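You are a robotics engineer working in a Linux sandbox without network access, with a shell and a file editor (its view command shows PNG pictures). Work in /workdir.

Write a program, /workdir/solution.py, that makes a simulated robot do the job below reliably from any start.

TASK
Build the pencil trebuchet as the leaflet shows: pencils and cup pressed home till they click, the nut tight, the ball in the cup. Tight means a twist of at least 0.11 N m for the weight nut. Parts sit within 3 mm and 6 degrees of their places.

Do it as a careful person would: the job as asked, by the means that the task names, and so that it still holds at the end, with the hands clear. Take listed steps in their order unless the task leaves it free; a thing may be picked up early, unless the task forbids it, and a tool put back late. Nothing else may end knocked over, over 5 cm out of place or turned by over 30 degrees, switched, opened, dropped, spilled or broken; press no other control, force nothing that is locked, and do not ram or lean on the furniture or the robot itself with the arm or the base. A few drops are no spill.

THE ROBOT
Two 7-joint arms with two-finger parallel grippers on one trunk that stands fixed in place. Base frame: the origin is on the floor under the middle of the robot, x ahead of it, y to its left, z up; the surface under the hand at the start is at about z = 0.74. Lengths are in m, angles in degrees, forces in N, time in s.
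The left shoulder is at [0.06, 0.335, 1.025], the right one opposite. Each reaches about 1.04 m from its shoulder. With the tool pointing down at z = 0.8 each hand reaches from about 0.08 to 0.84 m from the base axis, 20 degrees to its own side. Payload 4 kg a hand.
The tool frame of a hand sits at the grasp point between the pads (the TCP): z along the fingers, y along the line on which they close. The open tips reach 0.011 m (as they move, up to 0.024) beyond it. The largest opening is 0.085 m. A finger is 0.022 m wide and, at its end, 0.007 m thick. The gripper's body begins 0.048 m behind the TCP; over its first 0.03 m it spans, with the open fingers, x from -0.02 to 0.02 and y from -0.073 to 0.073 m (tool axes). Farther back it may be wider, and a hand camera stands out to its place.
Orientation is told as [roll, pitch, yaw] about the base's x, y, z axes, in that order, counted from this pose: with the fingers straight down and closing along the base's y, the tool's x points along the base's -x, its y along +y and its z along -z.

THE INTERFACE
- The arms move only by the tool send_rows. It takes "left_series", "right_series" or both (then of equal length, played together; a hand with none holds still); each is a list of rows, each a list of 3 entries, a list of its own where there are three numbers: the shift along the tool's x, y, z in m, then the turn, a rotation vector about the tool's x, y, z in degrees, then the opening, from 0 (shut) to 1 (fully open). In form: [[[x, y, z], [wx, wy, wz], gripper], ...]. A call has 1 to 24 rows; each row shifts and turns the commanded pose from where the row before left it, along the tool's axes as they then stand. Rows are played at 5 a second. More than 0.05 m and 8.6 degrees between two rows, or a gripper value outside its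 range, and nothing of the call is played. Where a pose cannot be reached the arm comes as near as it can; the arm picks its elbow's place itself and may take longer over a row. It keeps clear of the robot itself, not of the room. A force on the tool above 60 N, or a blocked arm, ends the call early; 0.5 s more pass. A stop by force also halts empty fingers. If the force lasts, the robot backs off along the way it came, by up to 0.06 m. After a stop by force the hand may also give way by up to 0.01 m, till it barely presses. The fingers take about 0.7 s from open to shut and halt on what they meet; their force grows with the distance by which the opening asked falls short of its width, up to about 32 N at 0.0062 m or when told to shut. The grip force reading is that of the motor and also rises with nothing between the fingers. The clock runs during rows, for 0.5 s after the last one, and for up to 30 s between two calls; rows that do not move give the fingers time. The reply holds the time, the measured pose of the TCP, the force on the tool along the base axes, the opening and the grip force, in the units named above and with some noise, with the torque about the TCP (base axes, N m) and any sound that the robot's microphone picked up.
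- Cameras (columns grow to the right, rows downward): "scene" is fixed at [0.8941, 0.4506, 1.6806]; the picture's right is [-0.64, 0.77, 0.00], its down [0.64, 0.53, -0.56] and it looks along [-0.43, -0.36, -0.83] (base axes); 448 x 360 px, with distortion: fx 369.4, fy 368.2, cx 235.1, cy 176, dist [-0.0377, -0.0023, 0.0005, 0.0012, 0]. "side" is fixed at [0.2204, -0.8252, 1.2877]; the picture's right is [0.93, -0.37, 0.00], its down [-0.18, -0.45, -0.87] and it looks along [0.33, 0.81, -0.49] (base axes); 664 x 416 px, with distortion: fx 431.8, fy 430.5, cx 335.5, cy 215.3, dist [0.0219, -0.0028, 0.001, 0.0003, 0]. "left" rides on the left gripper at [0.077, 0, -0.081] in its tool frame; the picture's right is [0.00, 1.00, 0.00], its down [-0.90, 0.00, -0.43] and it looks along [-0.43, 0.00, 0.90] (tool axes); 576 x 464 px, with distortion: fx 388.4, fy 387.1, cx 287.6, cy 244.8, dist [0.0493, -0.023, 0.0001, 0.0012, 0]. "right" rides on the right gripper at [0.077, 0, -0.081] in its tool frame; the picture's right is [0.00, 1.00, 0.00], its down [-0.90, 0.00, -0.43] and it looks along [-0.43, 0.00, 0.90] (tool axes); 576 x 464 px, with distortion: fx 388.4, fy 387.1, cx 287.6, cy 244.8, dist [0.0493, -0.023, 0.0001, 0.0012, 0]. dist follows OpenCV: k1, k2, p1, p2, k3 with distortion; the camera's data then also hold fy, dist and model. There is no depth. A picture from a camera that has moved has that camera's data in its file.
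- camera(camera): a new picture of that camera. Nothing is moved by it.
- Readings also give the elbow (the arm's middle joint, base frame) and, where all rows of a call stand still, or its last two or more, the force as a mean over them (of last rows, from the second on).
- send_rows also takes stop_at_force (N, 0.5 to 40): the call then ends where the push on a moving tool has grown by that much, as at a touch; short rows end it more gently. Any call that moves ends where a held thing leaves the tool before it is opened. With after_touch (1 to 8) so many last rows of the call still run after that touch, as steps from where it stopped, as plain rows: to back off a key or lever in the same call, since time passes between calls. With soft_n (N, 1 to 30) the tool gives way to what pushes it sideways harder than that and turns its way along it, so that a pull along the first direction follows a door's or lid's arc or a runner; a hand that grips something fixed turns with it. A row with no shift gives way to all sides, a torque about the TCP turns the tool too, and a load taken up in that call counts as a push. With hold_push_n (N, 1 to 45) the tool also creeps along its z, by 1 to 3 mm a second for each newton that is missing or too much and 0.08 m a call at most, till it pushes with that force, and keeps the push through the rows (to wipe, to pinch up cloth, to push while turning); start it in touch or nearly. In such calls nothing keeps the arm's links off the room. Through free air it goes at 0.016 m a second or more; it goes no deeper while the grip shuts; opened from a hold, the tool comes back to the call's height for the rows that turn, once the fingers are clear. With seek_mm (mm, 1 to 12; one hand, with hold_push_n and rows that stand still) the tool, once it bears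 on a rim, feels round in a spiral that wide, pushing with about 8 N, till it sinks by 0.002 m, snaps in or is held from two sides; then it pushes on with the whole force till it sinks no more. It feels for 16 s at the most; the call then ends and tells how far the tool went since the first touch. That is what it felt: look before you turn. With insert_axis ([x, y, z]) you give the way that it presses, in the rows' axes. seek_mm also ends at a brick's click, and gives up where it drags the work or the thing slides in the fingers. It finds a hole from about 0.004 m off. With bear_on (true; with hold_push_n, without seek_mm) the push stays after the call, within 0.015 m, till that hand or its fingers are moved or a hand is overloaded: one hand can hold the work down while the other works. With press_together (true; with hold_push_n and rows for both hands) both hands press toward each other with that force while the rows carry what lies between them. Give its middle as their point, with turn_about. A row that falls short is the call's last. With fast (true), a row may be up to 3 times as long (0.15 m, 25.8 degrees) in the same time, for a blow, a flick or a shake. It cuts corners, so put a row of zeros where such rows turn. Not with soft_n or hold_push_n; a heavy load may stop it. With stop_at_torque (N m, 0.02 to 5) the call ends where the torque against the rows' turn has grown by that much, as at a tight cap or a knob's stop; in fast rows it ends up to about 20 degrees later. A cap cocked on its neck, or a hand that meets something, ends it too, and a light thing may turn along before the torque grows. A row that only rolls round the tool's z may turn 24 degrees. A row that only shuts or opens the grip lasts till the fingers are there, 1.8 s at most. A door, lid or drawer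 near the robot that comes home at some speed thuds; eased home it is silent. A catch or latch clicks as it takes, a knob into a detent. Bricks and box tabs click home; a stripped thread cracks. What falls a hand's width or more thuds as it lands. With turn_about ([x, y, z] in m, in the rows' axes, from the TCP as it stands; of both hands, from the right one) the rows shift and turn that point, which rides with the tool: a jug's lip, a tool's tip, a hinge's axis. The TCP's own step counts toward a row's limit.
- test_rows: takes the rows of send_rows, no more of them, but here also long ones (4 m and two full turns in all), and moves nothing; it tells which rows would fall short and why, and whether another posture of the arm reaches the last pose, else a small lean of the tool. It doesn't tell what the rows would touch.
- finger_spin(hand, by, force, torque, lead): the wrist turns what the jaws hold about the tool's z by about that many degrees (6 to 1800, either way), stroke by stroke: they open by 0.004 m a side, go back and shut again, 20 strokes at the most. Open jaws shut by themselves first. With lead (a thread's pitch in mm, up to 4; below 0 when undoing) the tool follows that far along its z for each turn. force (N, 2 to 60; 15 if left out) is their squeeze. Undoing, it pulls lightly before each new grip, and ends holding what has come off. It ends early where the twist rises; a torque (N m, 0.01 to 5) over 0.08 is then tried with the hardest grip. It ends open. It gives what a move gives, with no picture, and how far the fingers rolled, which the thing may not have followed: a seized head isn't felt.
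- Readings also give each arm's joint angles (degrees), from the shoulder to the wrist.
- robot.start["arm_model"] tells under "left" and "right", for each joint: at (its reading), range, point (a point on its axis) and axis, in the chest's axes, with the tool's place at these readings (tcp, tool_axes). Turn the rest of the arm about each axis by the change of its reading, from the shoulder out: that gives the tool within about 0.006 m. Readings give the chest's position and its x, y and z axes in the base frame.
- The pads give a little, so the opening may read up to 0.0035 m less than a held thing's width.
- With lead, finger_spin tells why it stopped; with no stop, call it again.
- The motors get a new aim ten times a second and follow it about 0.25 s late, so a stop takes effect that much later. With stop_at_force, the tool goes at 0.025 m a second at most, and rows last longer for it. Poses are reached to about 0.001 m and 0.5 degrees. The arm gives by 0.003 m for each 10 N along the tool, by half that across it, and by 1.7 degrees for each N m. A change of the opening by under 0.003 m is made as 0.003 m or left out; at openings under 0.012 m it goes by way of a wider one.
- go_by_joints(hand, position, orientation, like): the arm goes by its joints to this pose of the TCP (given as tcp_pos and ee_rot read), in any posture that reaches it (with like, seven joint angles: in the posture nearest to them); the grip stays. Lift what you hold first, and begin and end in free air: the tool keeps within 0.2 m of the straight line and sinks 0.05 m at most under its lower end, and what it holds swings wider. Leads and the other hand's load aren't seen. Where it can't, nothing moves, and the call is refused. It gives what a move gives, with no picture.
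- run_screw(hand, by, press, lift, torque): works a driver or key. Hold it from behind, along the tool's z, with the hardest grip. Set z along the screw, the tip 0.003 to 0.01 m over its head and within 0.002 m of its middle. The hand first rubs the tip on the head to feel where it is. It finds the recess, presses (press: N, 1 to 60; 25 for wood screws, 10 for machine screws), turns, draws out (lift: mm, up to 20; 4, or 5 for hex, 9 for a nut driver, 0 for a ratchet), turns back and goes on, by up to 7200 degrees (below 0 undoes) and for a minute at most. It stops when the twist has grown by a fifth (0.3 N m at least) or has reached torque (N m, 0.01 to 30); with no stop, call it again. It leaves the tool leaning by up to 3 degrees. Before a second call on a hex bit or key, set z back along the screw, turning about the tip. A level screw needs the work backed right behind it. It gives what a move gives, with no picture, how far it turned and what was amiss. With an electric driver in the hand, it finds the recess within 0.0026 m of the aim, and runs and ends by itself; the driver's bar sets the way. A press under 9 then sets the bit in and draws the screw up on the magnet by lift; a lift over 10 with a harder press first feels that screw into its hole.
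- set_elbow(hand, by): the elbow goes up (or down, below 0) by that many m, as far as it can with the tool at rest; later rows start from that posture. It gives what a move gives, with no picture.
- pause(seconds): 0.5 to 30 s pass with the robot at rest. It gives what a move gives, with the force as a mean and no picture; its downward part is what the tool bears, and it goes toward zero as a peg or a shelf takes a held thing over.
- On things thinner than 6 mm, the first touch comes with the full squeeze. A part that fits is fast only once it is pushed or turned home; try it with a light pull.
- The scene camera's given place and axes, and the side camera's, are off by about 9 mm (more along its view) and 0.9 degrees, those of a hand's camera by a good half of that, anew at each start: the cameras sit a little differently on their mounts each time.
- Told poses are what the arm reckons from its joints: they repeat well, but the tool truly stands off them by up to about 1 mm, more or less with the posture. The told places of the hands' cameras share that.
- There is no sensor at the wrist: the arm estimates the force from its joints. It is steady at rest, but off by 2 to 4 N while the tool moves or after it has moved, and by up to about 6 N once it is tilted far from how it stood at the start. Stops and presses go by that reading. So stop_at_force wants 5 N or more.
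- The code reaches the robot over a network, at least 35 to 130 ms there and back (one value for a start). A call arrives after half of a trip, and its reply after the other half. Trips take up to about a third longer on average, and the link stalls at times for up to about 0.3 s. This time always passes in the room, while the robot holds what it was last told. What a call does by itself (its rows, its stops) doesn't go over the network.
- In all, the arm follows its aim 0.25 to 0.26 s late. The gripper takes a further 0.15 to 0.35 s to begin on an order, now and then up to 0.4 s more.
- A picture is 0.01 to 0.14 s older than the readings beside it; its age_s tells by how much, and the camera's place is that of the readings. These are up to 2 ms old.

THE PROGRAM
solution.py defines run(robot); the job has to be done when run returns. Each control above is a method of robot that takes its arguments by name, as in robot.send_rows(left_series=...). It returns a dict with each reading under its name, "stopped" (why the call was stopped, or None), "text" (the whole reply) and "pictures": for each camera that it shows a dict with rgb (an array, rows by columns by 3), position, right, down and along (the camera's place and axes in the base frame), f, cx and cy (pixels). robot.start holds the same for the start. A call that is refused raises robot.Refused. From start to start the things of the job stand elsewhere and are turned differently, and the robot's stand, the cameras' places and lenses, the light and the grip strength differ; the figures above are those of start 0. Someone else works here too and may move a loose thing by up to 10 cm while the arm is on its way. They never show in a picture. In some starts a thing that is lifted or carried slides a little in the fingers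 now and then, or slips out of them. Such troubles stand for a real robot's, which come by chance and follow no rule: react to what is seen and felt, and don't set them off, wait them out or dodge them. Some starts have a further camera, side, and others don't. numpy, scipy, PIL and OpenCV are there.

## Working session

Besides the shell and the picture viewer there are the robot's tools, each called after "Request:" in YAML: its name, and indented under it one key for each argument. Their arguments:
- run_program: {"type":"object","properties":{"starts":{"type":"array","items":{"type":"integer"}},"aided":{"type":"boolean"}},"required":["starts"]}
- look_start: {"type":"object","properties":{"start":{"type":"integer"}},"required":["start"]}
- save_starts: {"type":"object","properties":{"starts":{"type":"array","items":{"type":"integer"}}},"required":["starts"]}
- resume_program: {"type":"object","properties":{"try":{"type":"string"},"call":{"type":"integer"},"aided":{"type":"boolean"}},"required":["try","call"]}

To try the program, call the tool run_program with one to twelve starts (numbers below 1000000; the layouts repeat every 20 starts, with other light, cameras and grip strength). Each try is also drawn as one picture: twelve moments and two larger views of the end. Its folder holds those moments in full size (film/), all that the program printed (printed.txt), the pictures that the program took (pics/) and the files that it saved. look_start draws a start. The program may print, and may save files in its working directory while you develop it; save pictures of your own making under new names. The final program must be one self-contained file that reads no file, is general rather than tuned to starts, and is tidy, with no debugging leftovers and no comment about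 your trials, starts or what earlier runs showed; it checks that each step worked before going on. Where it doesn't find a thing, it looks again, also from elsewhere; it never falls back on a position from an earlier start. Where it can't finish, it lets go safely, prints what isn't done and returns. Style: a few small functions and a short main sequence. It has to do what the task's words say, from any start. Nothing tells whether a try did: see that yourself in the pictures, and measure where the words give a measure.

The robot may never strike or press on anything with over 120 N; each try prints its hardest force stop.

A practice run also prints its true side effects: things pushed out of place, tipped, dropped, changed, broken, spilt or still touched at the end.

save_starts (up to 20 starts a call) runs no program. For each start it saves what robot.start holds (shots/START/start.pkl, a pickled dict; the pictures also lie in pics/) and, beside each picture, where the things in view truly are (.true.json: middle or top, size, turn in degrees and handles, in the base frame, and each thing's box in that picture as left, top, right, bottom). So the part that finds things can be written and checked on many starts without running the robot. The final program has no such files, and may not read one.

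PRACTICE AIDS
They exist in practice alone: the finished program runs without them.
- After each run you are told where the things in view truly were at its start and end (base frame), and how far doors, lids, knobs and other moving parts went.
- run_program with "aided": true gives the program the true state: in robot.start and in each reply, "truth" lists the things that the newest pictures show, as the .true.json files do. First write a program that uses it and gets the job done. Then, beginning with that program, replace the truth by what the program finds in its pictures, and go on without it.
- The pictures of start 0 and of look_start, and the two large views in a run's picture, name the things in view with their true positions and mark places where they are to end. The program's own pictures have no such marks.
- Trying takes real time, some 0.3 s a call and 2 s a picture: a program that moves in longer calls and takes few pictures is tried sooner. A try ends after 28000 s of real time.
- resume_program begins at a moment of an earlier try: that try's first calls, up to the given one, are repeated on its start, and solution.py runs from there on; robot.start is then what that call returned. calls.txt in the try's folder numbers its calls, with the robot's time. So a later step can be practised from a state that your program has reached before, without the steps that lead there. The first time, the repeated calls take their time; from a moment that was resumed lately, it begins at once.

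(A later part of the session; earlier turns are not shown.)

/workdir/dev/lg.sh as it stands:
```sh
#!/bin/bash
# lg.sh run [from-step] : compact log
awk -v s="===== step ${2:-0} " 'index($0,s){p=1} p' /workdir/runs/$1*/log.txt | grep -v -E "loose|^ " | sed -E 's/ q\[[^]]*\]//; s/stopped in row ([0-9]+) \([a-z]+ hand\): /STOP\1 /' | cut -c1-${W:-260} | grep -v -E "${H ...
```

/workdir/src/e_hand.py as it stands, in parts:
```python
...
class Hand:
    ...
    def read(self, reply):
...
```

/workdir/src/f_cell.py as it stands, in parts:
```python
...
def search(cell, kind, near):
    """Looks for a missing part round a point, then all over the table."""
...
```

```bash
cd /workdir/dev; HIDE=xxx W=190 ./lg.sh 034_start55 18 | grep -v -E "set_|test" | sed -n 1,60p
```

```text
[811] ===== step 18 fit the cup cpu 89
[813] send r14 [623.5 -278.5 834.6] r[14.4 0.3 164.9] F[1.9 -2.6 -1.6] w48.0 g0.1 | 
[817] send r11 [592.5 -312.4 835.2] r[-15.6 0.1 104.9] F[-0.7 -3. -2.1] w48.0 g0.0 | 
[821] send r24 [586.3 -299.7 834.5] r[14.6 0.1 -74.8] F[-1. -2.4 0.7] w48.0 g0.1 | 
[822] send r1 [586.5 -299.2 834.7] r[14.7 0.2 -74.9] F[-0.3 -2.6 -0.3] w48.0 g0.1 | 
[827] send r12 [625. -300. 826.4] r[-5.8 -8.9 -147.5] F[-0.2 -1.1 0.1] w60.1 g0.1 | 
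[829] locate 0829_r cup 1 merit 0.83 at [609.9 -300.5 751.6] d [-0.3 0.2 0. ] rot [0. 0. -0.1]
[830] send r5 [621.1 -299.6 806.7] r[-5.8 -8.9 -147.4] F[1.1 0.2 1.3] w38.1 g0.1 | 
[831] send r4 [619.9 -300.9 807. ] r[-5.8 -8.9 -147.5] F[-1.3 -2.7 0.4] w38.1 g0.1 | 
[832] send r4 [620.4 -300.1 807.1] r[-5.8 -8.9 -147.4] F[-0.1 -2.9 -0.2] w38.1 g0.0 | 
[833] send r4 [620.4 -301.4 806.7] r[-5.8 -8.9 -147.4] F[0.2 -1.1 -0.3] w38.1 g0.1 | 
[834] send r9 force=8 [614. -300.8 772.2] r[-5.8 -8.9 -147.5] F[0.7 -1. 1.7] w38.1 g0.2 | 
[835] send r1 [614.1 -300.8 772.5] r[-5.8 -8.9 -147.5] F[1.1 -0.7 1.6] w29.9 g18.7 | 
[836] send r1 [614.1 -300.8 772.5] r[-5.8 -8.9 -147.5] F[1. -0.7 1.6] w29.9 g19.3 | 
[838] send r24 [339.4 -44.9 844.2] r[-1.2 -0.2 -108.7] F[-1.4 -2.9 1.1] w29.7 g18.9 | 
[839] send r4 [309.8 -16.5 810.7] r[-0.1 -0.2 -104.4] F[1. -2.2 0.4] w29.7 g19.4 | 
[840] send r4 [309.6 -15.7 801. ] r[-0.1 -0.2 -104.4] F[0. -2.1 1.9] w29.7 g18.6 | 
[841] send r4 [310.5 -15.6 801.8] r[-0.1 -0.1 -104.4] F[-1. -1.8 3. ] w29.7 g18.6 | 
[842] send r4 [310.3 -15.2 801.3] r[-0.1 -0.2 -104.4] F[0. -2.6 1.4] w29.7 g18.8 | 
[843] send r7 force=6 [310.4 -15.3 773.2] r[-0.1 -0.2 -104.4] F[0. -0.7 1.8] w29.7 g18.7 | 
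[844] send r4 force=6 [310.5 -15.3 770.8] r[-0.1 -0.1 -104.4] F[0.7 -1.8 4.2] w29.7 g18.9 | 
[845] send r1 [310.2 -15.3 768.8] r[-0.1 -0.1 -104.4] F[0.9 -2.2 0.1] w40.0 g0.0 | 
[846] send r1 [310.3 -15.3 769. ] r[-0.1 -0.1 -104.4] F[0.9 -2.2 0.1] w40.0 g0.0 | 
[847] send r4 [310. -15.7 813.9] r[0. 0. -104.4] F[-1. -0.5 -1.7] w40.0 g0.0 | 
[849] send r7 [297.5 6.1 834.4] r[14.6 0.4 -134.8] F[-0.7 -1.4 0.5] w40.0 g0.1 | 
[853] send r14 [326.8 -30.1 834.8] r[-0.5 -9.7 135. ] F[1.3 -1.3 0.6] w40.0 g0.0 | 
[857] send r24 [295.6 -20.2 834.6] r[5.2 -3.6 -46.5] F[0.4 -3.5 0.5] w40.0 g0.1 | 
[858] send r7 [287.8 -17.1 834.7] r[-0.6 -9.8 0.3] F[-0.4 -2.9 -1.6] w40.0 g0.1 | 
[863] send r24 [394.4 -237.3 953. ] r[4.2 0.9 -103.5] F[-0.4 -1.5 -0.5] w40.0 g0.1 | 
[864] send r18 [472.3 -399.9 1039.8] r[0.1 0.1 -179.5] F[0.6 0.7 0.2] w40.0 g0.1 | 
[866] send l24 [320.9 16.1 841.4] r[0. -0.1 55.7] F[0.6 2.2 0.9] w59.6 g0.1 | 
[867] send l3 [309.3 -14.2 827.3] r[-0.5 0. 46.1] F[0.5 1.3 1.4] w59.6 g0.0 | 
[869] locate 0869_l cup 1 merit 0.81 at [309.9 -16.4 750.1] d [-0.2 -1. 0. ] rot [0. -0. 0.1]
[870] send l5 [309.7 -15.2 807.2] r[-0.5 0. 46.1] F[0.5 -1. -0.2] w37.6 g0.0 | 
[871] send l4 [309.8 -16.4 806.5] r[-0.5 0.1 46.2] F[1. -1.2 1.3] w37.6 g0.1 | 
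[872] send l9 force=8 [310. -16.6 771.5] r[-0.5 0. 46.1] F[0.1 1.6 0.1] w37.6 g0.2 | 
[873] send l1 [309.9 -16.5 771.3] r[-0.5 0. 46.1] F[0.1 1.6 0.2] w29.7 g18.5 | 
[874] send l1 [309.9 -16.5 771.3] r[-0.5 0. 46.1] F[0. 1.7 0.2] w29.7 g18.7 | 
[876] send l20 [463.4 173. 994.8] r[-0.9 0. 74.5] F[-2.3 0.4 0.5] w29.7 g18.5 | 
[878] follow 0878_l cup 1 merit 0.67 at [463.6 172.8 973.3] d [0.2 -0. -0.1] rot [0. 0. -0.]
[878] locate 0878_l arm 1 merit 0.65 at [464.2 55.2 956.2] d [0.4 -1.5 0. ] rot [0. 0. -0.1]
[879] send l5 [463.7 171.5 974.9] r[-0.8 0. 74.5] F[-1.6 -0.3 0.5] w29.7 g18.3 | 
[880] send l4 [463.5 170. 975.4] r[-0.8 0. 74.5] F[-2.6 0.4 -0.4] w29.7 g18.6 | 
[882] send r17 [463.8 -48.5 1030.6] r[-0.1 -0.2 120.7] F[0.8 -2.1 -0.6] w9.9 g0.1 | 
[883] send r5 [463.9 -48.8 1013.1] r[-0.1 -0.3 120.7] F[1.1 -1.5 0.5] w9.9 g0.1 | 
[884] send r4 [464.8 -49.7 1013.5] r[-0.1 -0.3 120.7] F[1.3 -2.4 1.2] w9.9 g0.0 | 
[885] send r4 [464. -48.8 1014.1] r[-0.1 -0.3 120.7] F[0.1 -0.4 1.4] w9.9 g0.0 | 
[886] send r4 [464.5 -49.4 1013.6] r[-0.1 -0.3 120.7] F[-0.5 -0.1 0.1] w9.9 g0.0 | 
[887] send r11 force=6 [465.1 -49. 1007.4] r[-0.1 -0.3 120.7] F[-1.2 -2. 0.1] w9.9 g0.1 | STOP10 ; 
[888] send r9 [465.5 -49.1 1007.2] r[-0.5 -0.4 120.7] F[-1.1 -1.8 18.1] w9.9 g0.1 | 
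[889] send r4 [465.9 -48.5 1007.1] r[-0.6 -0.4 120.7] F[-1.5 -3.8 25.3] w10.3 g1.1 | 
[891] send l5 [463.5 171.1 995.1] r[-0.9 0. 74.5] F[-1.1 1.1 0.2] w29.7 g18.8 [465.9 -48.5 1007.1] r[-0.6 -0.3 120.7] F[-1.3 -3.6 25.2] w10.3 g0.8 | 
[893] follow 0893_l cup 1 merit 0.70 at [463.8 171. 973.7] d [0.1 0. 0. ] rot [0.1 -0.1 0. ]
[893] locate 0893_l arm 1 merit 0.57 at [465.4 56.4 956.2] d [1.1 1.2 0. ] rot [0. -0. -0.1]
[894] send l5 [464.5 172.5 976.2] r[-0.8 0. 74.5] F[-2. -0.3 0.4] w29.7 g18.7 [466. -48.4 1007.1] r[-0.6 -0.4 120.7] F[-1.2 -3.6 25.3] w10.3 g0.5 | 
[895] send l4 [464.9 171.6 974.6] r[-0.9 0. 74.5] F[-1.1 0.6 0.4] w29.7 g18.4 [466. -48.4 1007.1] r[-0.6 -0.4 120.7] F[-1.1 -3.6 25.2] w10.3 g0.8 | 
[896] send l4 [465.3 171.1 975. ] r[-0.9 0. 74.5] F[-1.6 1.2 -0.8] w29.7 g18.6 [466. -48.3 1007.1] r[-0.7 -0.4 120.7] F[-1. -3.4 25.1] w10.3 g0.6 | 
[897] send l4 [464.5 171.2 975.3] r[-0.8 0. 74.5] F[-2.3 0.4 0.4] w29.7 g18.7 [466. -48.3 1007.1] r[-0.7 -0.3 120.7] F[-1.5 -4. 25.5] w9.9 g0.8 | 
[898] send l6 [465.2 171.6 970.7] r[-1.1 0. 74.5] F[-1.4 2.1 4.1] w29.7 g18.8 [466.7 -48.7 1007.1] r[-0.7 -0.3 120.7] F[-2.2 -2.9 25.5] w10.3 g0.7 | 
[899] send l1 [465.3 171.6 969.7] r[-1.1 -0.1 74.5] F[-1.8 2.2 5.1] w29.7 g17.9 [467. -49. 1006.9] r[-1. -0.2 120.7] F[-0.1 -3.1 23.5] w10.8 g0.9 | 
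```

```bash
cd /workdir/dev; HIDE=xxx W=190 ./lg.sh 034_start56 17 | grep -v -E "set_|test" | sed -n 1,48p
```

```text
[744] ===== step 17 fit the nut cpu 84
[746] send r24 [672.7 -46.8 822.6] r[-13.9 0.9 -176. ] F[1.9 -0.1 0.9] w42.8 g0.1 | 
[747] send r2 [678.8 -50.2 813.5] r[-14.7 -0.1 180. ] F[1.9 0.4 0.9] w42.8 g0.2 | 
[751] send r14 [654.5 -45.2 811.1] r[15.2 9.7 -90. ] F[0.6 -0.5 1. ] w42.8 g0.1 | 
[755] send r24 [663.1 -37.5 814.2] r[-15.1 0. 89.7] F[2.7 -0.3 0.3] w42.8 g0.1 | 
[756] send r1 [663.1 -37.6 814. ] r[-15.1 0. 89.8] F[2.8 -0.7 -0.1] w42.8 g0.0 | 
[761] send r24 [675. -35.8 822.8] r[1.6 -0.1 -90.8] F[0.3 0.5 1.7] w56.8 g0.1 | 
[762] send r3 [676. -35.8 823.8] r[0.3 -0.3 -75.3] F[1.3 0.9 1.9] w56.8 g0.0 | 
[765] locate 0765_r nut 1 merit 0.73 at [677.6 -34.2 746.9] d [-0.1 0.1 0. ] rot [-0. 0. 0.3]
[766] send r5 [676.1 -34.6 803.5] r[0.3 -0.3 -74.9] F[1.3 0.9 -0.7] w33.5 g0.1 | 
[767] send r4 [677.9 -35. 803.3] r[0.3 -0.3 -74.9] F[1.3 1.2 -0.4] w33.5 g0.1 | 
[768] send r4 [677.4 -33.8 804.1] r[0.3 -0.3 -74.9] F[0.3 1.9 0.6] w33.5 g0.0 | 
[769] send r4 [677.4 -33.8 802.9] r[0.3 -0.3 -74.9] F[1.5 1.5 0.6] w33.5 g0.0 | 
[770] send r9 force=8 [677.4 -34.7 769.1] r[0.3 -0.3 -74.9] F[0.8 0.8 -0.3] w33.5 g0.0 | 
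[771] send r1 [677.5 -34.7 769.5] r[0.3 -0.3 -74.9] F[0.8 0.7 -0.2] w24.8 g33.7 | 
[772] send r1 [677.5 -34.7 769.5] r[0.3 -0.3 -74.9] F[0.8 0.6 -0.1] w24.8 g33.6 | 
[774] send r16 [527.9 2.5 1037. ] r[0. -0.3 -64.2] F[1.5 1.5 -0.9] w24.8 g33.6 | 
[776] follow 0776_r nut 1 merit 0.62 at [527.8 2.7 1014.5] d [-0.1 -0.1 0.2] rot [2.1 1.1 0. ]
[776] locate 0776_r arm 1 merit 0.72 at [537.4 107.3 955.6] d [0.3 -0.2 0. ] rot [-0. -0. 0.]
[777] send r5 [528.2 3.9 1016.7] r[0.4 -2.6 -64.3] F[2.5 1.9 -0.8] w24.8 g33.5 | 
[778] send r4 [529.3 3. 1017.5] r[0.4 -2.5 -64.3] F[1.7 1.1 -0.7] w24.8 g33.9 | 
[779] send r4 [530.4 4.2 1017.6] r[0.4 -2.5 -64.3] F[2.3 0. -0.1] w24.8 g34.1 | 
[780] send r4 [529.5 3.6 1017.4] r[0.4 -2.5 -64.3] F[1.4 1.4 0.2] w24.8 g33.7 | 
[781] send r5 force=6 [529.6 4. 1005.6] r[0.4 -2.5 -64.3] F[2.3 0.5 1.6] w24.8 g34.2 | STOP5 ; 
[782] send r4 [529.3 3.7 1018.3] r[0.4 -2.6 -64.3] F[0.7 0.4 -2.5] w24.8 g33.3 | 
[783] send r4 [528.4 5.2 1018.1] r[0.4 -2.6 -64.3] F[1.8 0.4 -2.6] w24.8 g33.8 | 
[784] send r6 force=6 [528.7 5.2 1005.7] r[0.4 -2.5 -64.3] F[1.3 0.6 -1.8] w24.8 g34.0 | STOP6 ; 
[785] send r4 [529.4 3.8 1018.1] r[0.4 -2.6 -64.3] F[2.6 1.6 -3.8] w24.8 g34.3 | 
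[786] send r4 [530.2 2.7 1018.2] r[0.4 -2.6 -64.3] F[2.6 1.4 -3.4] w24.8 g33.9 | 
[787] send r6 force=6 [529.8 2.5 1005.7] r[0.6 -2.4 -64.3] F[2.6 1.6 -2.3] w24.8 g33.6 | STOP6 ; 
[788] send r4 [528.8 3.9 1018. ] r[0.7 -2.5 -64.3] F[2. 0.4 -3.8] w24.8 g34.1 | 
[789] send r4 [530.6 4.9 1017.7] r[0.1 -2.6 -64.2] F[1.4 1. -3.5] w24.8 g33.9 | 
[790] send r5 force=6 [531.5 4.4 1005.6] r[0.3 -2.4 -64.2] F[1.5 1.3 -1.2] w24.8 g34.1 | STOP5 ; 
[791] send r4 [529.8 3.8 1017.9] r[0.3 -2.5 -64.2] F[1.7 1.1 -2. ] w24.8 g33.7 | 
[792] send r4 [528.7 3.1 1018.4] r[0.3 -2.5 -64.2] F[1.2 0.8 -1.5] w24.8 g33.9 | 
[793] send r6 force=6 [528.1 3.5 1005.7] r[0.3 -2.5 -64.2] F[0.4 0. -0.2] w24.8 g33.7 | STOP6 ; 
[793] TROUBLE the nut did not go in
[794] send r1 [528.1 3.5 1005.7] r[0.3 -2.5 -64.2] F[0.5 0. -0.7] w24.8 g34.2 | 
[795] send r4 force=15 [528. 3.6 1018.2] r[0.4 -2.5 -64.2] F[0.8 0.2 -1.3] w24.8 g33.6 | 
[797] send r5 [527.8 3. 1036.5] r[0.3 -2.5 -64.2] F[1. -0.5 -2.4] w24.8 g33.9 | 
[799] follow 0799_r nut 1 merit 0.76 at [527.4 3.4 1012.8] d [-0.5 0.9 -1.3] rot [2.1 1. 0. ]
[799] locate 0799_r arm 1 merit 0.20 at [541.1 109.9 955.5] d [3.6 2.6 -0. ] rot [0. -0. -0.5]
[801] send r8 [493.9 18.2 1096.9] r[-0.2 29.6 -75.3] F[1.5 -1. -0.3] w24.8 g34.2 | 
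[805] send r5 [579.1 17.3 1097.1] r[0.1 29.8 -90.1] F[1.1 0. -0.7] w24.8 g33.6 | 
[807] TROUBLE the place for the nut was not to be seen
[808] send r1 [578.9 17.3 1097.1] r[0.1 29.8 -90.1] F[1.1 0. -0.8] w24.8 g33.7 | 
[809] send r4 force=15 [578.6 17.3 1108.8] r[0.2 29.8 -90.1] F[0.8 -1.2 -0.7] w24.8 g33.8 | 
[811] send r10 [527.7 4.8 1037.4] r[0.3 -4.9 -63.5] F[2.4 1.5 -3.5] w24.8 g33.6 | 
```

```bash
cd /workdir/dev; HIDE=xxx W=230 ./lg.sh 034_start55 18 | grep -v -E "set_|test" | sed -n 61,80p; echo; HIDE=xxx W=230 ./lg.sh 034_start59 18 | grep -v -E "set_|test" | grep -B22 -A12 -m1 TROUBLE; python3 - <<'E'
import cv2,numpy as np,glob
ims=[cv2.imread(glob.glob(f'/workdir/runs/034_start{s}/o{t:04d}_?.jpg')[0])[200:800,250:900] for s,t in ((56,776),(56,799))]+[cv2.imread('/workdir/runs/034_start55/o0893_l.jpg')[200:800,250:900]]
cv2.imwrite('/tmp/m.jpg',np.hstack(ims))
E
```

```text
[900] send l1 [465.5 171.2 968. ] r[-1. 0. 74.5] F[-1.1 1.8 7.4] w29.7 g18.2 [466.4 -48. 1007. ] r[-0.8 -0.3 120.6] F[0. -2.7 22.4] w5.5 g4.0 | 
[901] send l1 [465.4 171.2 967.2] r[-1.1 -0.1 74.5] F[-1.4 1.1 6.1] w29.7 g18.6 [466.5 -48. 1007. ] r[-0.8 -0.2 120.6] F[-0.5 -3.3 22.3] w5.5 g3.6 | 
[902] send l1 [465.5 170.7 966.4] r[-1.1 0. 74.5] F[-2.5 0.1 6.2] w29.7 g18.2 [466.5 -48. 1007.1] r[-0.8 -0.2 120.6] F[0.1 -1.6 19.8] w5.5 g3.7 | 
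[903] send l1 [466. 171.1 965.4] r[-1.1 0. 74.5] F[-0.4 0.5 5.7] w29.7 g18.1 [466.9 -48. 1007. ] r[-0.8 -0.3 120.7] F[-0.5 -1.4 22.5] w5.5 g3.4 | heard: snap
[904] send l1 [465.3 170.4 965.5] r[-1.1 0. 74.5] F[-1.5 0.5 1.7] w40.0 g0.0 [466.1 -48. 1006.8] r[-0.8 -0.5 120.7] F[0.7 -3. 22.6] w5.5 g3.3 | 
[905] send l1 [465.4 170.4 965.7] r[-1.1 0. 74.5] F[-1.5 0.5 1.8] w40.0 g0.0 [466.1 -48. 1006.8] r[-0.8 -0.5 120.7] F[0.8 -2.9 22.1] w5.5 g3.2 | 
[906] send l4 [464.9 171.7 1006.8] r[-1.1 0. 74.5] F[-1.6 0. 1.5] w39.6 g0.0 [466.1 -47.9 1006.8] r[-0.8 -0.5 120.7] F[0.8 -2.8 22.1] w5.5 g3.4 | 
[907] send r13 [464.6 -49.7 1018.4] r[-0.1 -0.4 120.6] F[1.4 -1.9 -1.7] w7.9 g0.2 | STOP7 the held thing left the tool; the commanded pose is now the measured one
[907] TROUBLE a part slipped in the fingers
[908] send r1 [464.7 -49.8 1018.3] r[-0.1 -0.4 120.6] F[1.9 -1.6 -1.5] w18.0 g0.1 | 
[909] send r1 [464.7 -49.7 1018.4] r[-0.1 -0.4 120.6] F[1.9 -1.6 -1.5] w18.0 g0.0 | 
[910] send r4 [465.1 -50.5 1063.5] r[-0.1 -0.4 120.6] F[-0.5 -1.3 -1.4] w18.0 g0.0 | 
[912] send r17 [470.3 -400.1 1040.2] r[0.1 -0.1 -179.9] F[1.2 -0.4 -0.9] w18.0 g0.1 | 
[914] send l5 [445.5 183.2 1014.9] r[-15.7 0.3 74.7] F[-0.4 0.5 1. ] w39.6 g0.0 | 
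[918] send l13 [468.8 188.8 1017.5] r[14.8 0.8 149.7] F[-2. 0.1 1.2] w39.6 g0.1 | 
[922] send l18 [449.4 167.8 1017.8] r[15.6 -0.2 -90.3] F[-0.2 0. 1.5] w39.6 g0.1 | 
[926] send l21 [463.1 172.5 1022.6] r[-1.8 0.5 119.6] F[-1.2 -0.9 1.6] w59.6 g0.1 | 
[928] locate 0928_l cup 1 merit 0.75 at [465.5 171.4 945.3] d [0.2 -0. -0. ] rot [0. 0. -0.2]
[929] send l5 [464.1 172.5 1002.8] r[-1.8 0.5 119.7] F[-0.2 0.1 3.2] w37.6 g0.1 | 
[930] send l4 [464. 170.8 1000.7] r[-1.8 0.5 119.7] F[-1.3 -0.3 3. ] w37.6 g0.0 | 

[939] send r4 [466.5 -46.4 1013.3] r[0. -0.3 131.3] F[0. 1.6 1.4] w9.9 g0.0 | 
[940] send r4 [465.3 -47. 1013.6] r[0. -0.3 131.3] F[0. 0.8 2.3] w9.9 g0.1 | 
[941] send r4 [466.2 -46.1 1014.1] r[0. -0.3 131.3] F[-1.4 2. 2.5] w9.9 g0.1 | 
[942] send r11 force=6 [466.6 -45.5 1006.5] r[0. -0.3 131.3] F[-0.5 1.5 2.2] w9.9 g0.0 | STOP11 ; 
[943] send r8 [466.5 -45.7 1006.3] r[-0.3 -0.2 131.3] F[-1.7 1. 15.8] w10.3 g0.3 | 
[944] send r5 [467.3 -45.2 1006.4] r[-0.5 -0.2 131.4] F[-2.7 0.2 25.4] w10.3 g1.1 | 
[946] send l5 [423.4 169.7 994.5] r[0. -0.6 25. ] F[0.2 -0.1 -0.3] w29.2 g16.2 [467.5 -45.2 1006.4] r[-0.5 -0.2 131.3] F[-2.5 0.4 25.7] w10.3 g0.8 | 
[948] follow 0948_l cup 1 merit 0.80 at [423.4 169.8 973.4] d [-0. -0. 0.] rot [-0. -0. -0.]
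[948] locate 0948_l arm 1 merit 0.83 at [447.2 56.3 955.9] d [1. 0.5 0. ] rot [-0. -0. 0.2]
[949] send l5 [424.2 169.4 975. ] r[-0.3 -0.6 24.9] F[1.3 -5.3 -0.5] w29.2 g16.6 [467.2 -44.7 1006.4] r[-0.6 -0.2 131.3] F[-1.6 1.3 25.7] w10.3 g0.4 | 
[950] send l4 [424.7 169.6 974.2] r[-0.1 -0.6 25. ] F[1.4 -1.9 0.9] w29.2 g16.3 [467.2 -45. 1006.4] r[-0.6 -0.1 131.3] F[-2. -0.2 26.4] w10.3 g0.3 | 
[951] send l4 [424.8 169.3 974.3] r[0. -0.6 25. ] F[0.4 -0.5 -0.1] w29.2 g16.5 [467.3 -45.1 1006.4] r[-0.6 -0.1 131.3] F[-1.5 -0.2 26. ] w10.3 g0.4 | 
[952] send l4 [425. 169.1 974.2] r[0. -0.6 25. ] F[1.1 0.7 -0.3] w29.2 g16.5 [467.4 -45.2 1006.4] r[-0.6 -0.1 131.3] F[-1.4 -0.1 25.9] w10.3 g0.2 | 
[953] send l6 [425.9 168.8 969.2] r[-0.1 -0.8 25. ] F[1.1 1. 3. ] w29.2 g16.3 [468.4 -45.1 1006.1] r[-1.1 -0.1 130.9] F[0.8 0.2 25.7] w15.6 g6.9 | 
[954] send l1 [425.7 169.3 967.5] r[0. -0.7 25. ] F[0. 1.9 6.4] w29.2 g16.2 [468.8 -45.4 1006.1] r[-1.1 -0.1 131.1] F[-0.2 -0.9 28.5] w8.7 g4.4 | 
[955] send l1 [426.1 169.3 967.2] r[-0.1 -0.7 25. ] F[0.8 0.1 5.2] w29.2 g16.8 [468.1 -44.7 1006.4] r[-1.3 0.1 131.2] F[-1.7 -0.2 25.9] w5.5 g4.4 | 
[956] send l1 [426.5 169.3 967.2] r[-0.1 -0.8 25. ] F[0.8 0.1 4.8] w29.2 g16.2 [468.2 -44.2 1006.5] r[-1.4 0.1 131.2] F[-0.8 0.5 23.1] w5.5 g4.3 | 
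[957] send l1 [425.3 169.1 964.6] r[0. -0.7 25. ] F[-0.6 1. 3. ] w29.2 g16.0 [467.7 -44.1 1006.4] r[-1.3 0.1 131.2] F[-2.1 0.1 23. ] w5.5 g4.4 | heard: snap
[958] send l1 [424.7 169.1 965.6] r[0. -0.6 25. ] F[-1.1 0.8 -1. ] w39.6 g0.0 [467.6 -44.6 1006.2] r[-1.1 -0.1 131.2] F[-1.8 -0.2 24.3] w5.5 g4.9 | 
[959] send l1 [424.7 169.1 965.8] r[0. -0.6 25. ] F[-1.1 0.8 -1. ] w39.6 g0.1 [467.6 -44.6 1006.2] r[-1.1 -0.1 131.2] F[-1.9 -0.4 24.7] w5.5 g4.5 | 
[960] send l4 [424.7 168.9 1008. ] r[-0.1 -0.6 25. ] F[1.1 -0.3 -2.3] w39.6 g0.1 [467.5 -44.6 1006.2] r[-1.1 -0.1 131.2] F[-1.9 -0.2 24.6] w5.5 g4.6 | 
[961] send r13 [465.5 -46.3 1018. ] r[-0.3 -0.2 131.2] F[-0.1 1.4 1. ] w8.7 g0.0 | STOP8 the held thing left the tool; the commanded pose is now the measured one
[961] TROUBLE a part slipped in the fingers
[962] send r1 [465.5 -46.3 1018.3] r[-0.3 -0.2 131.2] F[0.1 1.5 1. ] w19.1 g0.1 | 
[963] send r1 [465.5 -46.3 1018.3] r[-0.3 -0.2 131.2] F[0. 1.5 1. ] w19.1 g0.0 | 
[964] send r4 [465.6 -47. 1062.5] r[-0.3 -0.2 131.2] F[1.1 1. -0.1] w19.1 g0.1 | 
[966] send r17 [469.5 -400.4 1039.5] r[0. 0.1 179.8] F[-0.4 1.2 2.3] w19.1 g0.1 | 
[968] send l5 [431.7 153.4 1020.2] r[14. 0. 14.1] F[0.7 -0.9 0.8] w39.6 g0.1 | 
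[972] send l18 [435.8 186.1 1020.1] r[14.5 0.1 134.1] F[0.9 -0.4 -1.9] w39.6 g0.0 | 
[976] send l18 [404.9 173.6 1020.2] r[14.6 -0.3 -106.1] F[0.9 1.2 1.5] w39.6 g0.0 | 
[980] send l18 [427.8 170.2 1023.2] r[-0.1 0. 130.4] F[0.1 -0.3 0.7] w60.5 g0.1 | 
[982] locate 0982_l cup 1 merit 0.83 at [428.8 169.4 946. ] d [0.2 -0.2 -0. ] rot [0. -0. 0.1]
[983] send l5 [428. 170.6 1002.6] r[-0.1 0. 130.5] F[1. -0.8 0.4] w37.5 g0.0 | 
[984] send l4 [429.1 169.3 1002.7] r[-0.1 0. 130.5] F[-1. 0.1 -0.3] w37.5 g0.1 | 
[985] send l9 force=8 [428.9 168.5 967.3] r[-0.1 0. 130.5] F[1. -0.2 0.9] w37.5 g0.1 | 
```

View /tmp/m.jpg

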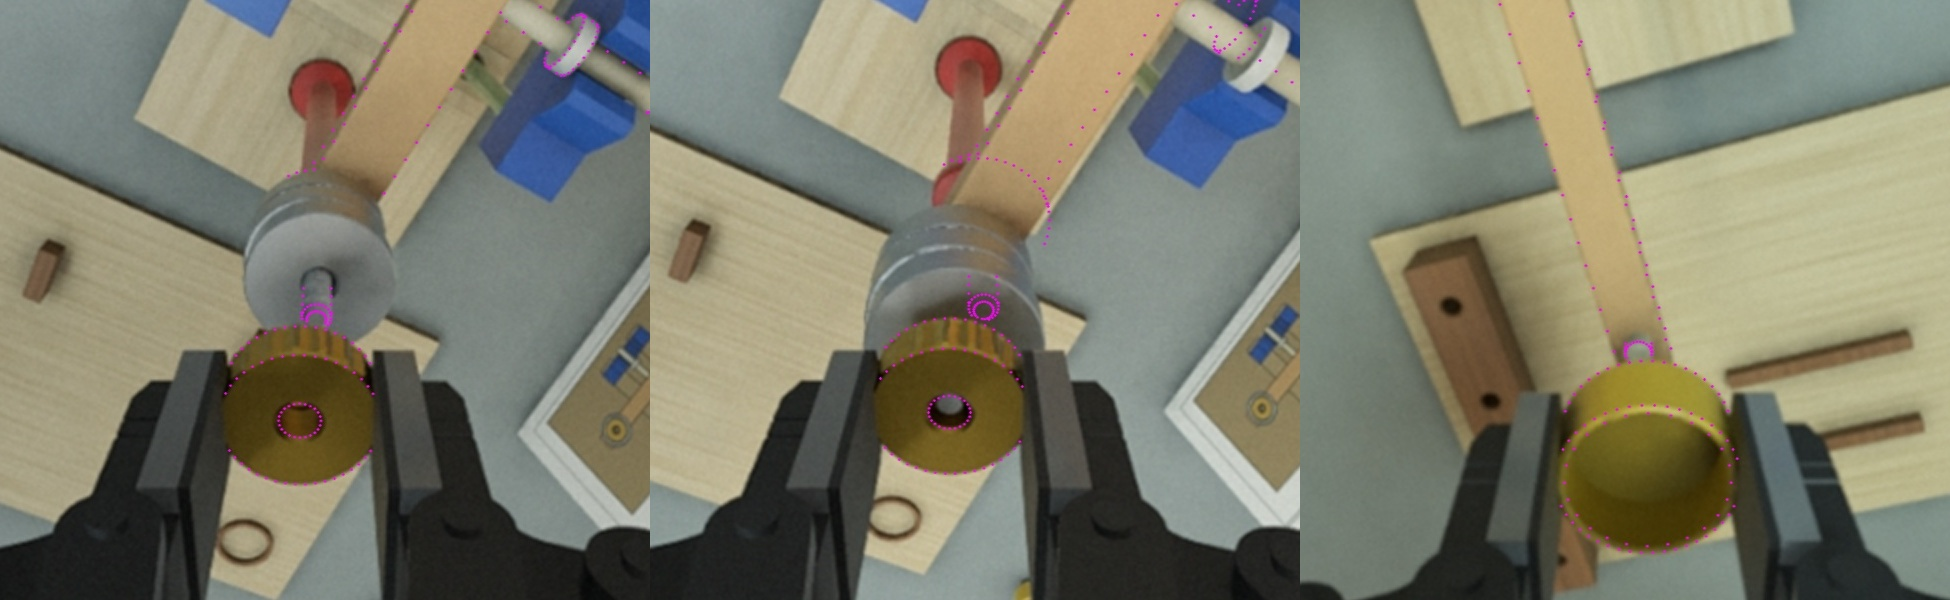

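```bash
cd /workdir/dev; cat > t8.py <<'E'
import re,glob,sys
for f in sorted(glob.glob('/workdir/runs/0[23]*/log.txt')):
    L=open(f).read().split('===== step 17')
    if len(L)<2: continue
    L=L[1].split('=====')[0].split('\n'); off=None; out=[]; spins=[]
    for i,l in enumerate(L):
        m=re.search(r'send [lr]\d+ (force=\d+ )?\[(\S+) (\S+) (\S+?) ?\]',l)
        if m: z=float(m[4])
        k=re.search(r'follow \S+ nut 1 merit (\S+) at \[\S+ \S+ (\S+?) ?\].*rot (.*)',l)
        if k: off=float(k[2])-z; rot=k[3]
        if m and m[1]=='force=6 ' and off is not None: out.append(round(z+off-6.85-968.9,1))
        k=re.search(r'fing.*?\[(\S+) (\S+) (\S+?) ?\] r.*\| (.*)',l)
        if k: spins.append(re.findall(r'(\d+) degrees',k[4])[:1])
    print(f.split('/')[-2],out[:6],sum(int(s[0]) for s in spins if s),len(spins))
E
python3 t8.py; HIDE=xxx W=330 ./lg.sh 034_start70 17 | grep -v -E "set_|test" | grep -A22 -m1 "force=6" | grep -v "send r[45] \["
```

```text
022_start20 [10.5] 0 3
024_start20 [11.9] 0 8
025_start20 [5.1] 0 5
026_start20 [5.3, 5.4] 0 6
027_start44 [6.0] 0 6
031_start45 [] 0 0
031_start46 [5.2, 4.5] 0 6
031_start47 [4.9, 5.0] 0 6
032_start48 [5.6, 5.7] 0 6
032_start49 [5.5] 0 6
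032_start50 [-226.8, -228.5, 17.8, 10.2, 18.0, 17.6] 0 0
032_start52 [4.8, 4.9] 0 6
032_start53 [5.5, 5.4] 0 6
034_start54 [5.2, 5.2] 0 6
034_start55 [5.4] 0 6
034_start56 [7.4, 7.5, 7.5, 7.4, 7.5, -226.0] 0 0
034_start58 [5.5, 5.6] 0 6
034_start59 [5.1, 5.1] 0 6
034_start70 [6.5, 6.5] 0 6
[847] send r5 force=6 [559.8 49.7 1005.7] r[-0.2 30.9 -165.1] F[-0.6 -1.2 5.6] w24.8 g35.5 | 
[848] send r8 force=6 [559.7 50. 1005.7] r[-0.2 31. -165.1] F[0.3 -1. 2. ] w24.8 g35.6 | STOP7 ; 
[849] send r1 [558.9 49.3 1005.5] r[-0.2 31. -165.1] F[0.1 -1. 0.8] w38.0 g0.1 | 
[850] send r7 [566.4 50.2 996.6] r[0.2 -0.1 -165. ] F[0. 0.1 1.4] w38.0 g0.1 | 
[854] fing hand=right by=540 force=15 orque=0.15 lead=0.8 [565.6 51.3 995.6] r[0.4 -0.5 -165.2] F[0. -0.1 1. ] w37.6 g0.0 | fingers rolled: 540.0 / strokes: 5
[859] fing hand=right by=540 force=15 orque=0.15 lead=0.8 [565.4 51.6 995. ] r[0.1 -0.2 -165.1] F[1. -0.1 0.6] w37.6 g0.0 | fingers rolled: 540.0 / strokes: 5
[861] fing hand=right by=540 force=15 orque=0.15 lead=0.8 [565.5 51.7 996.5] r[0.4 -0.9 -165.3] F[1.2 0.1 0.5] w38.0 g0.0 | fingers rolled: 540.0 / strokes: 5
[865] fing hand=right by=540 force=15 orque=0.15 lead=0.8 [564.8 51.7 996. ] r[0.2 -0.5 -165.7] F[0.9 -0.2 0. ] w38.0 g0.2 | fingers rolled: 540.0 / strokes: 5
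```

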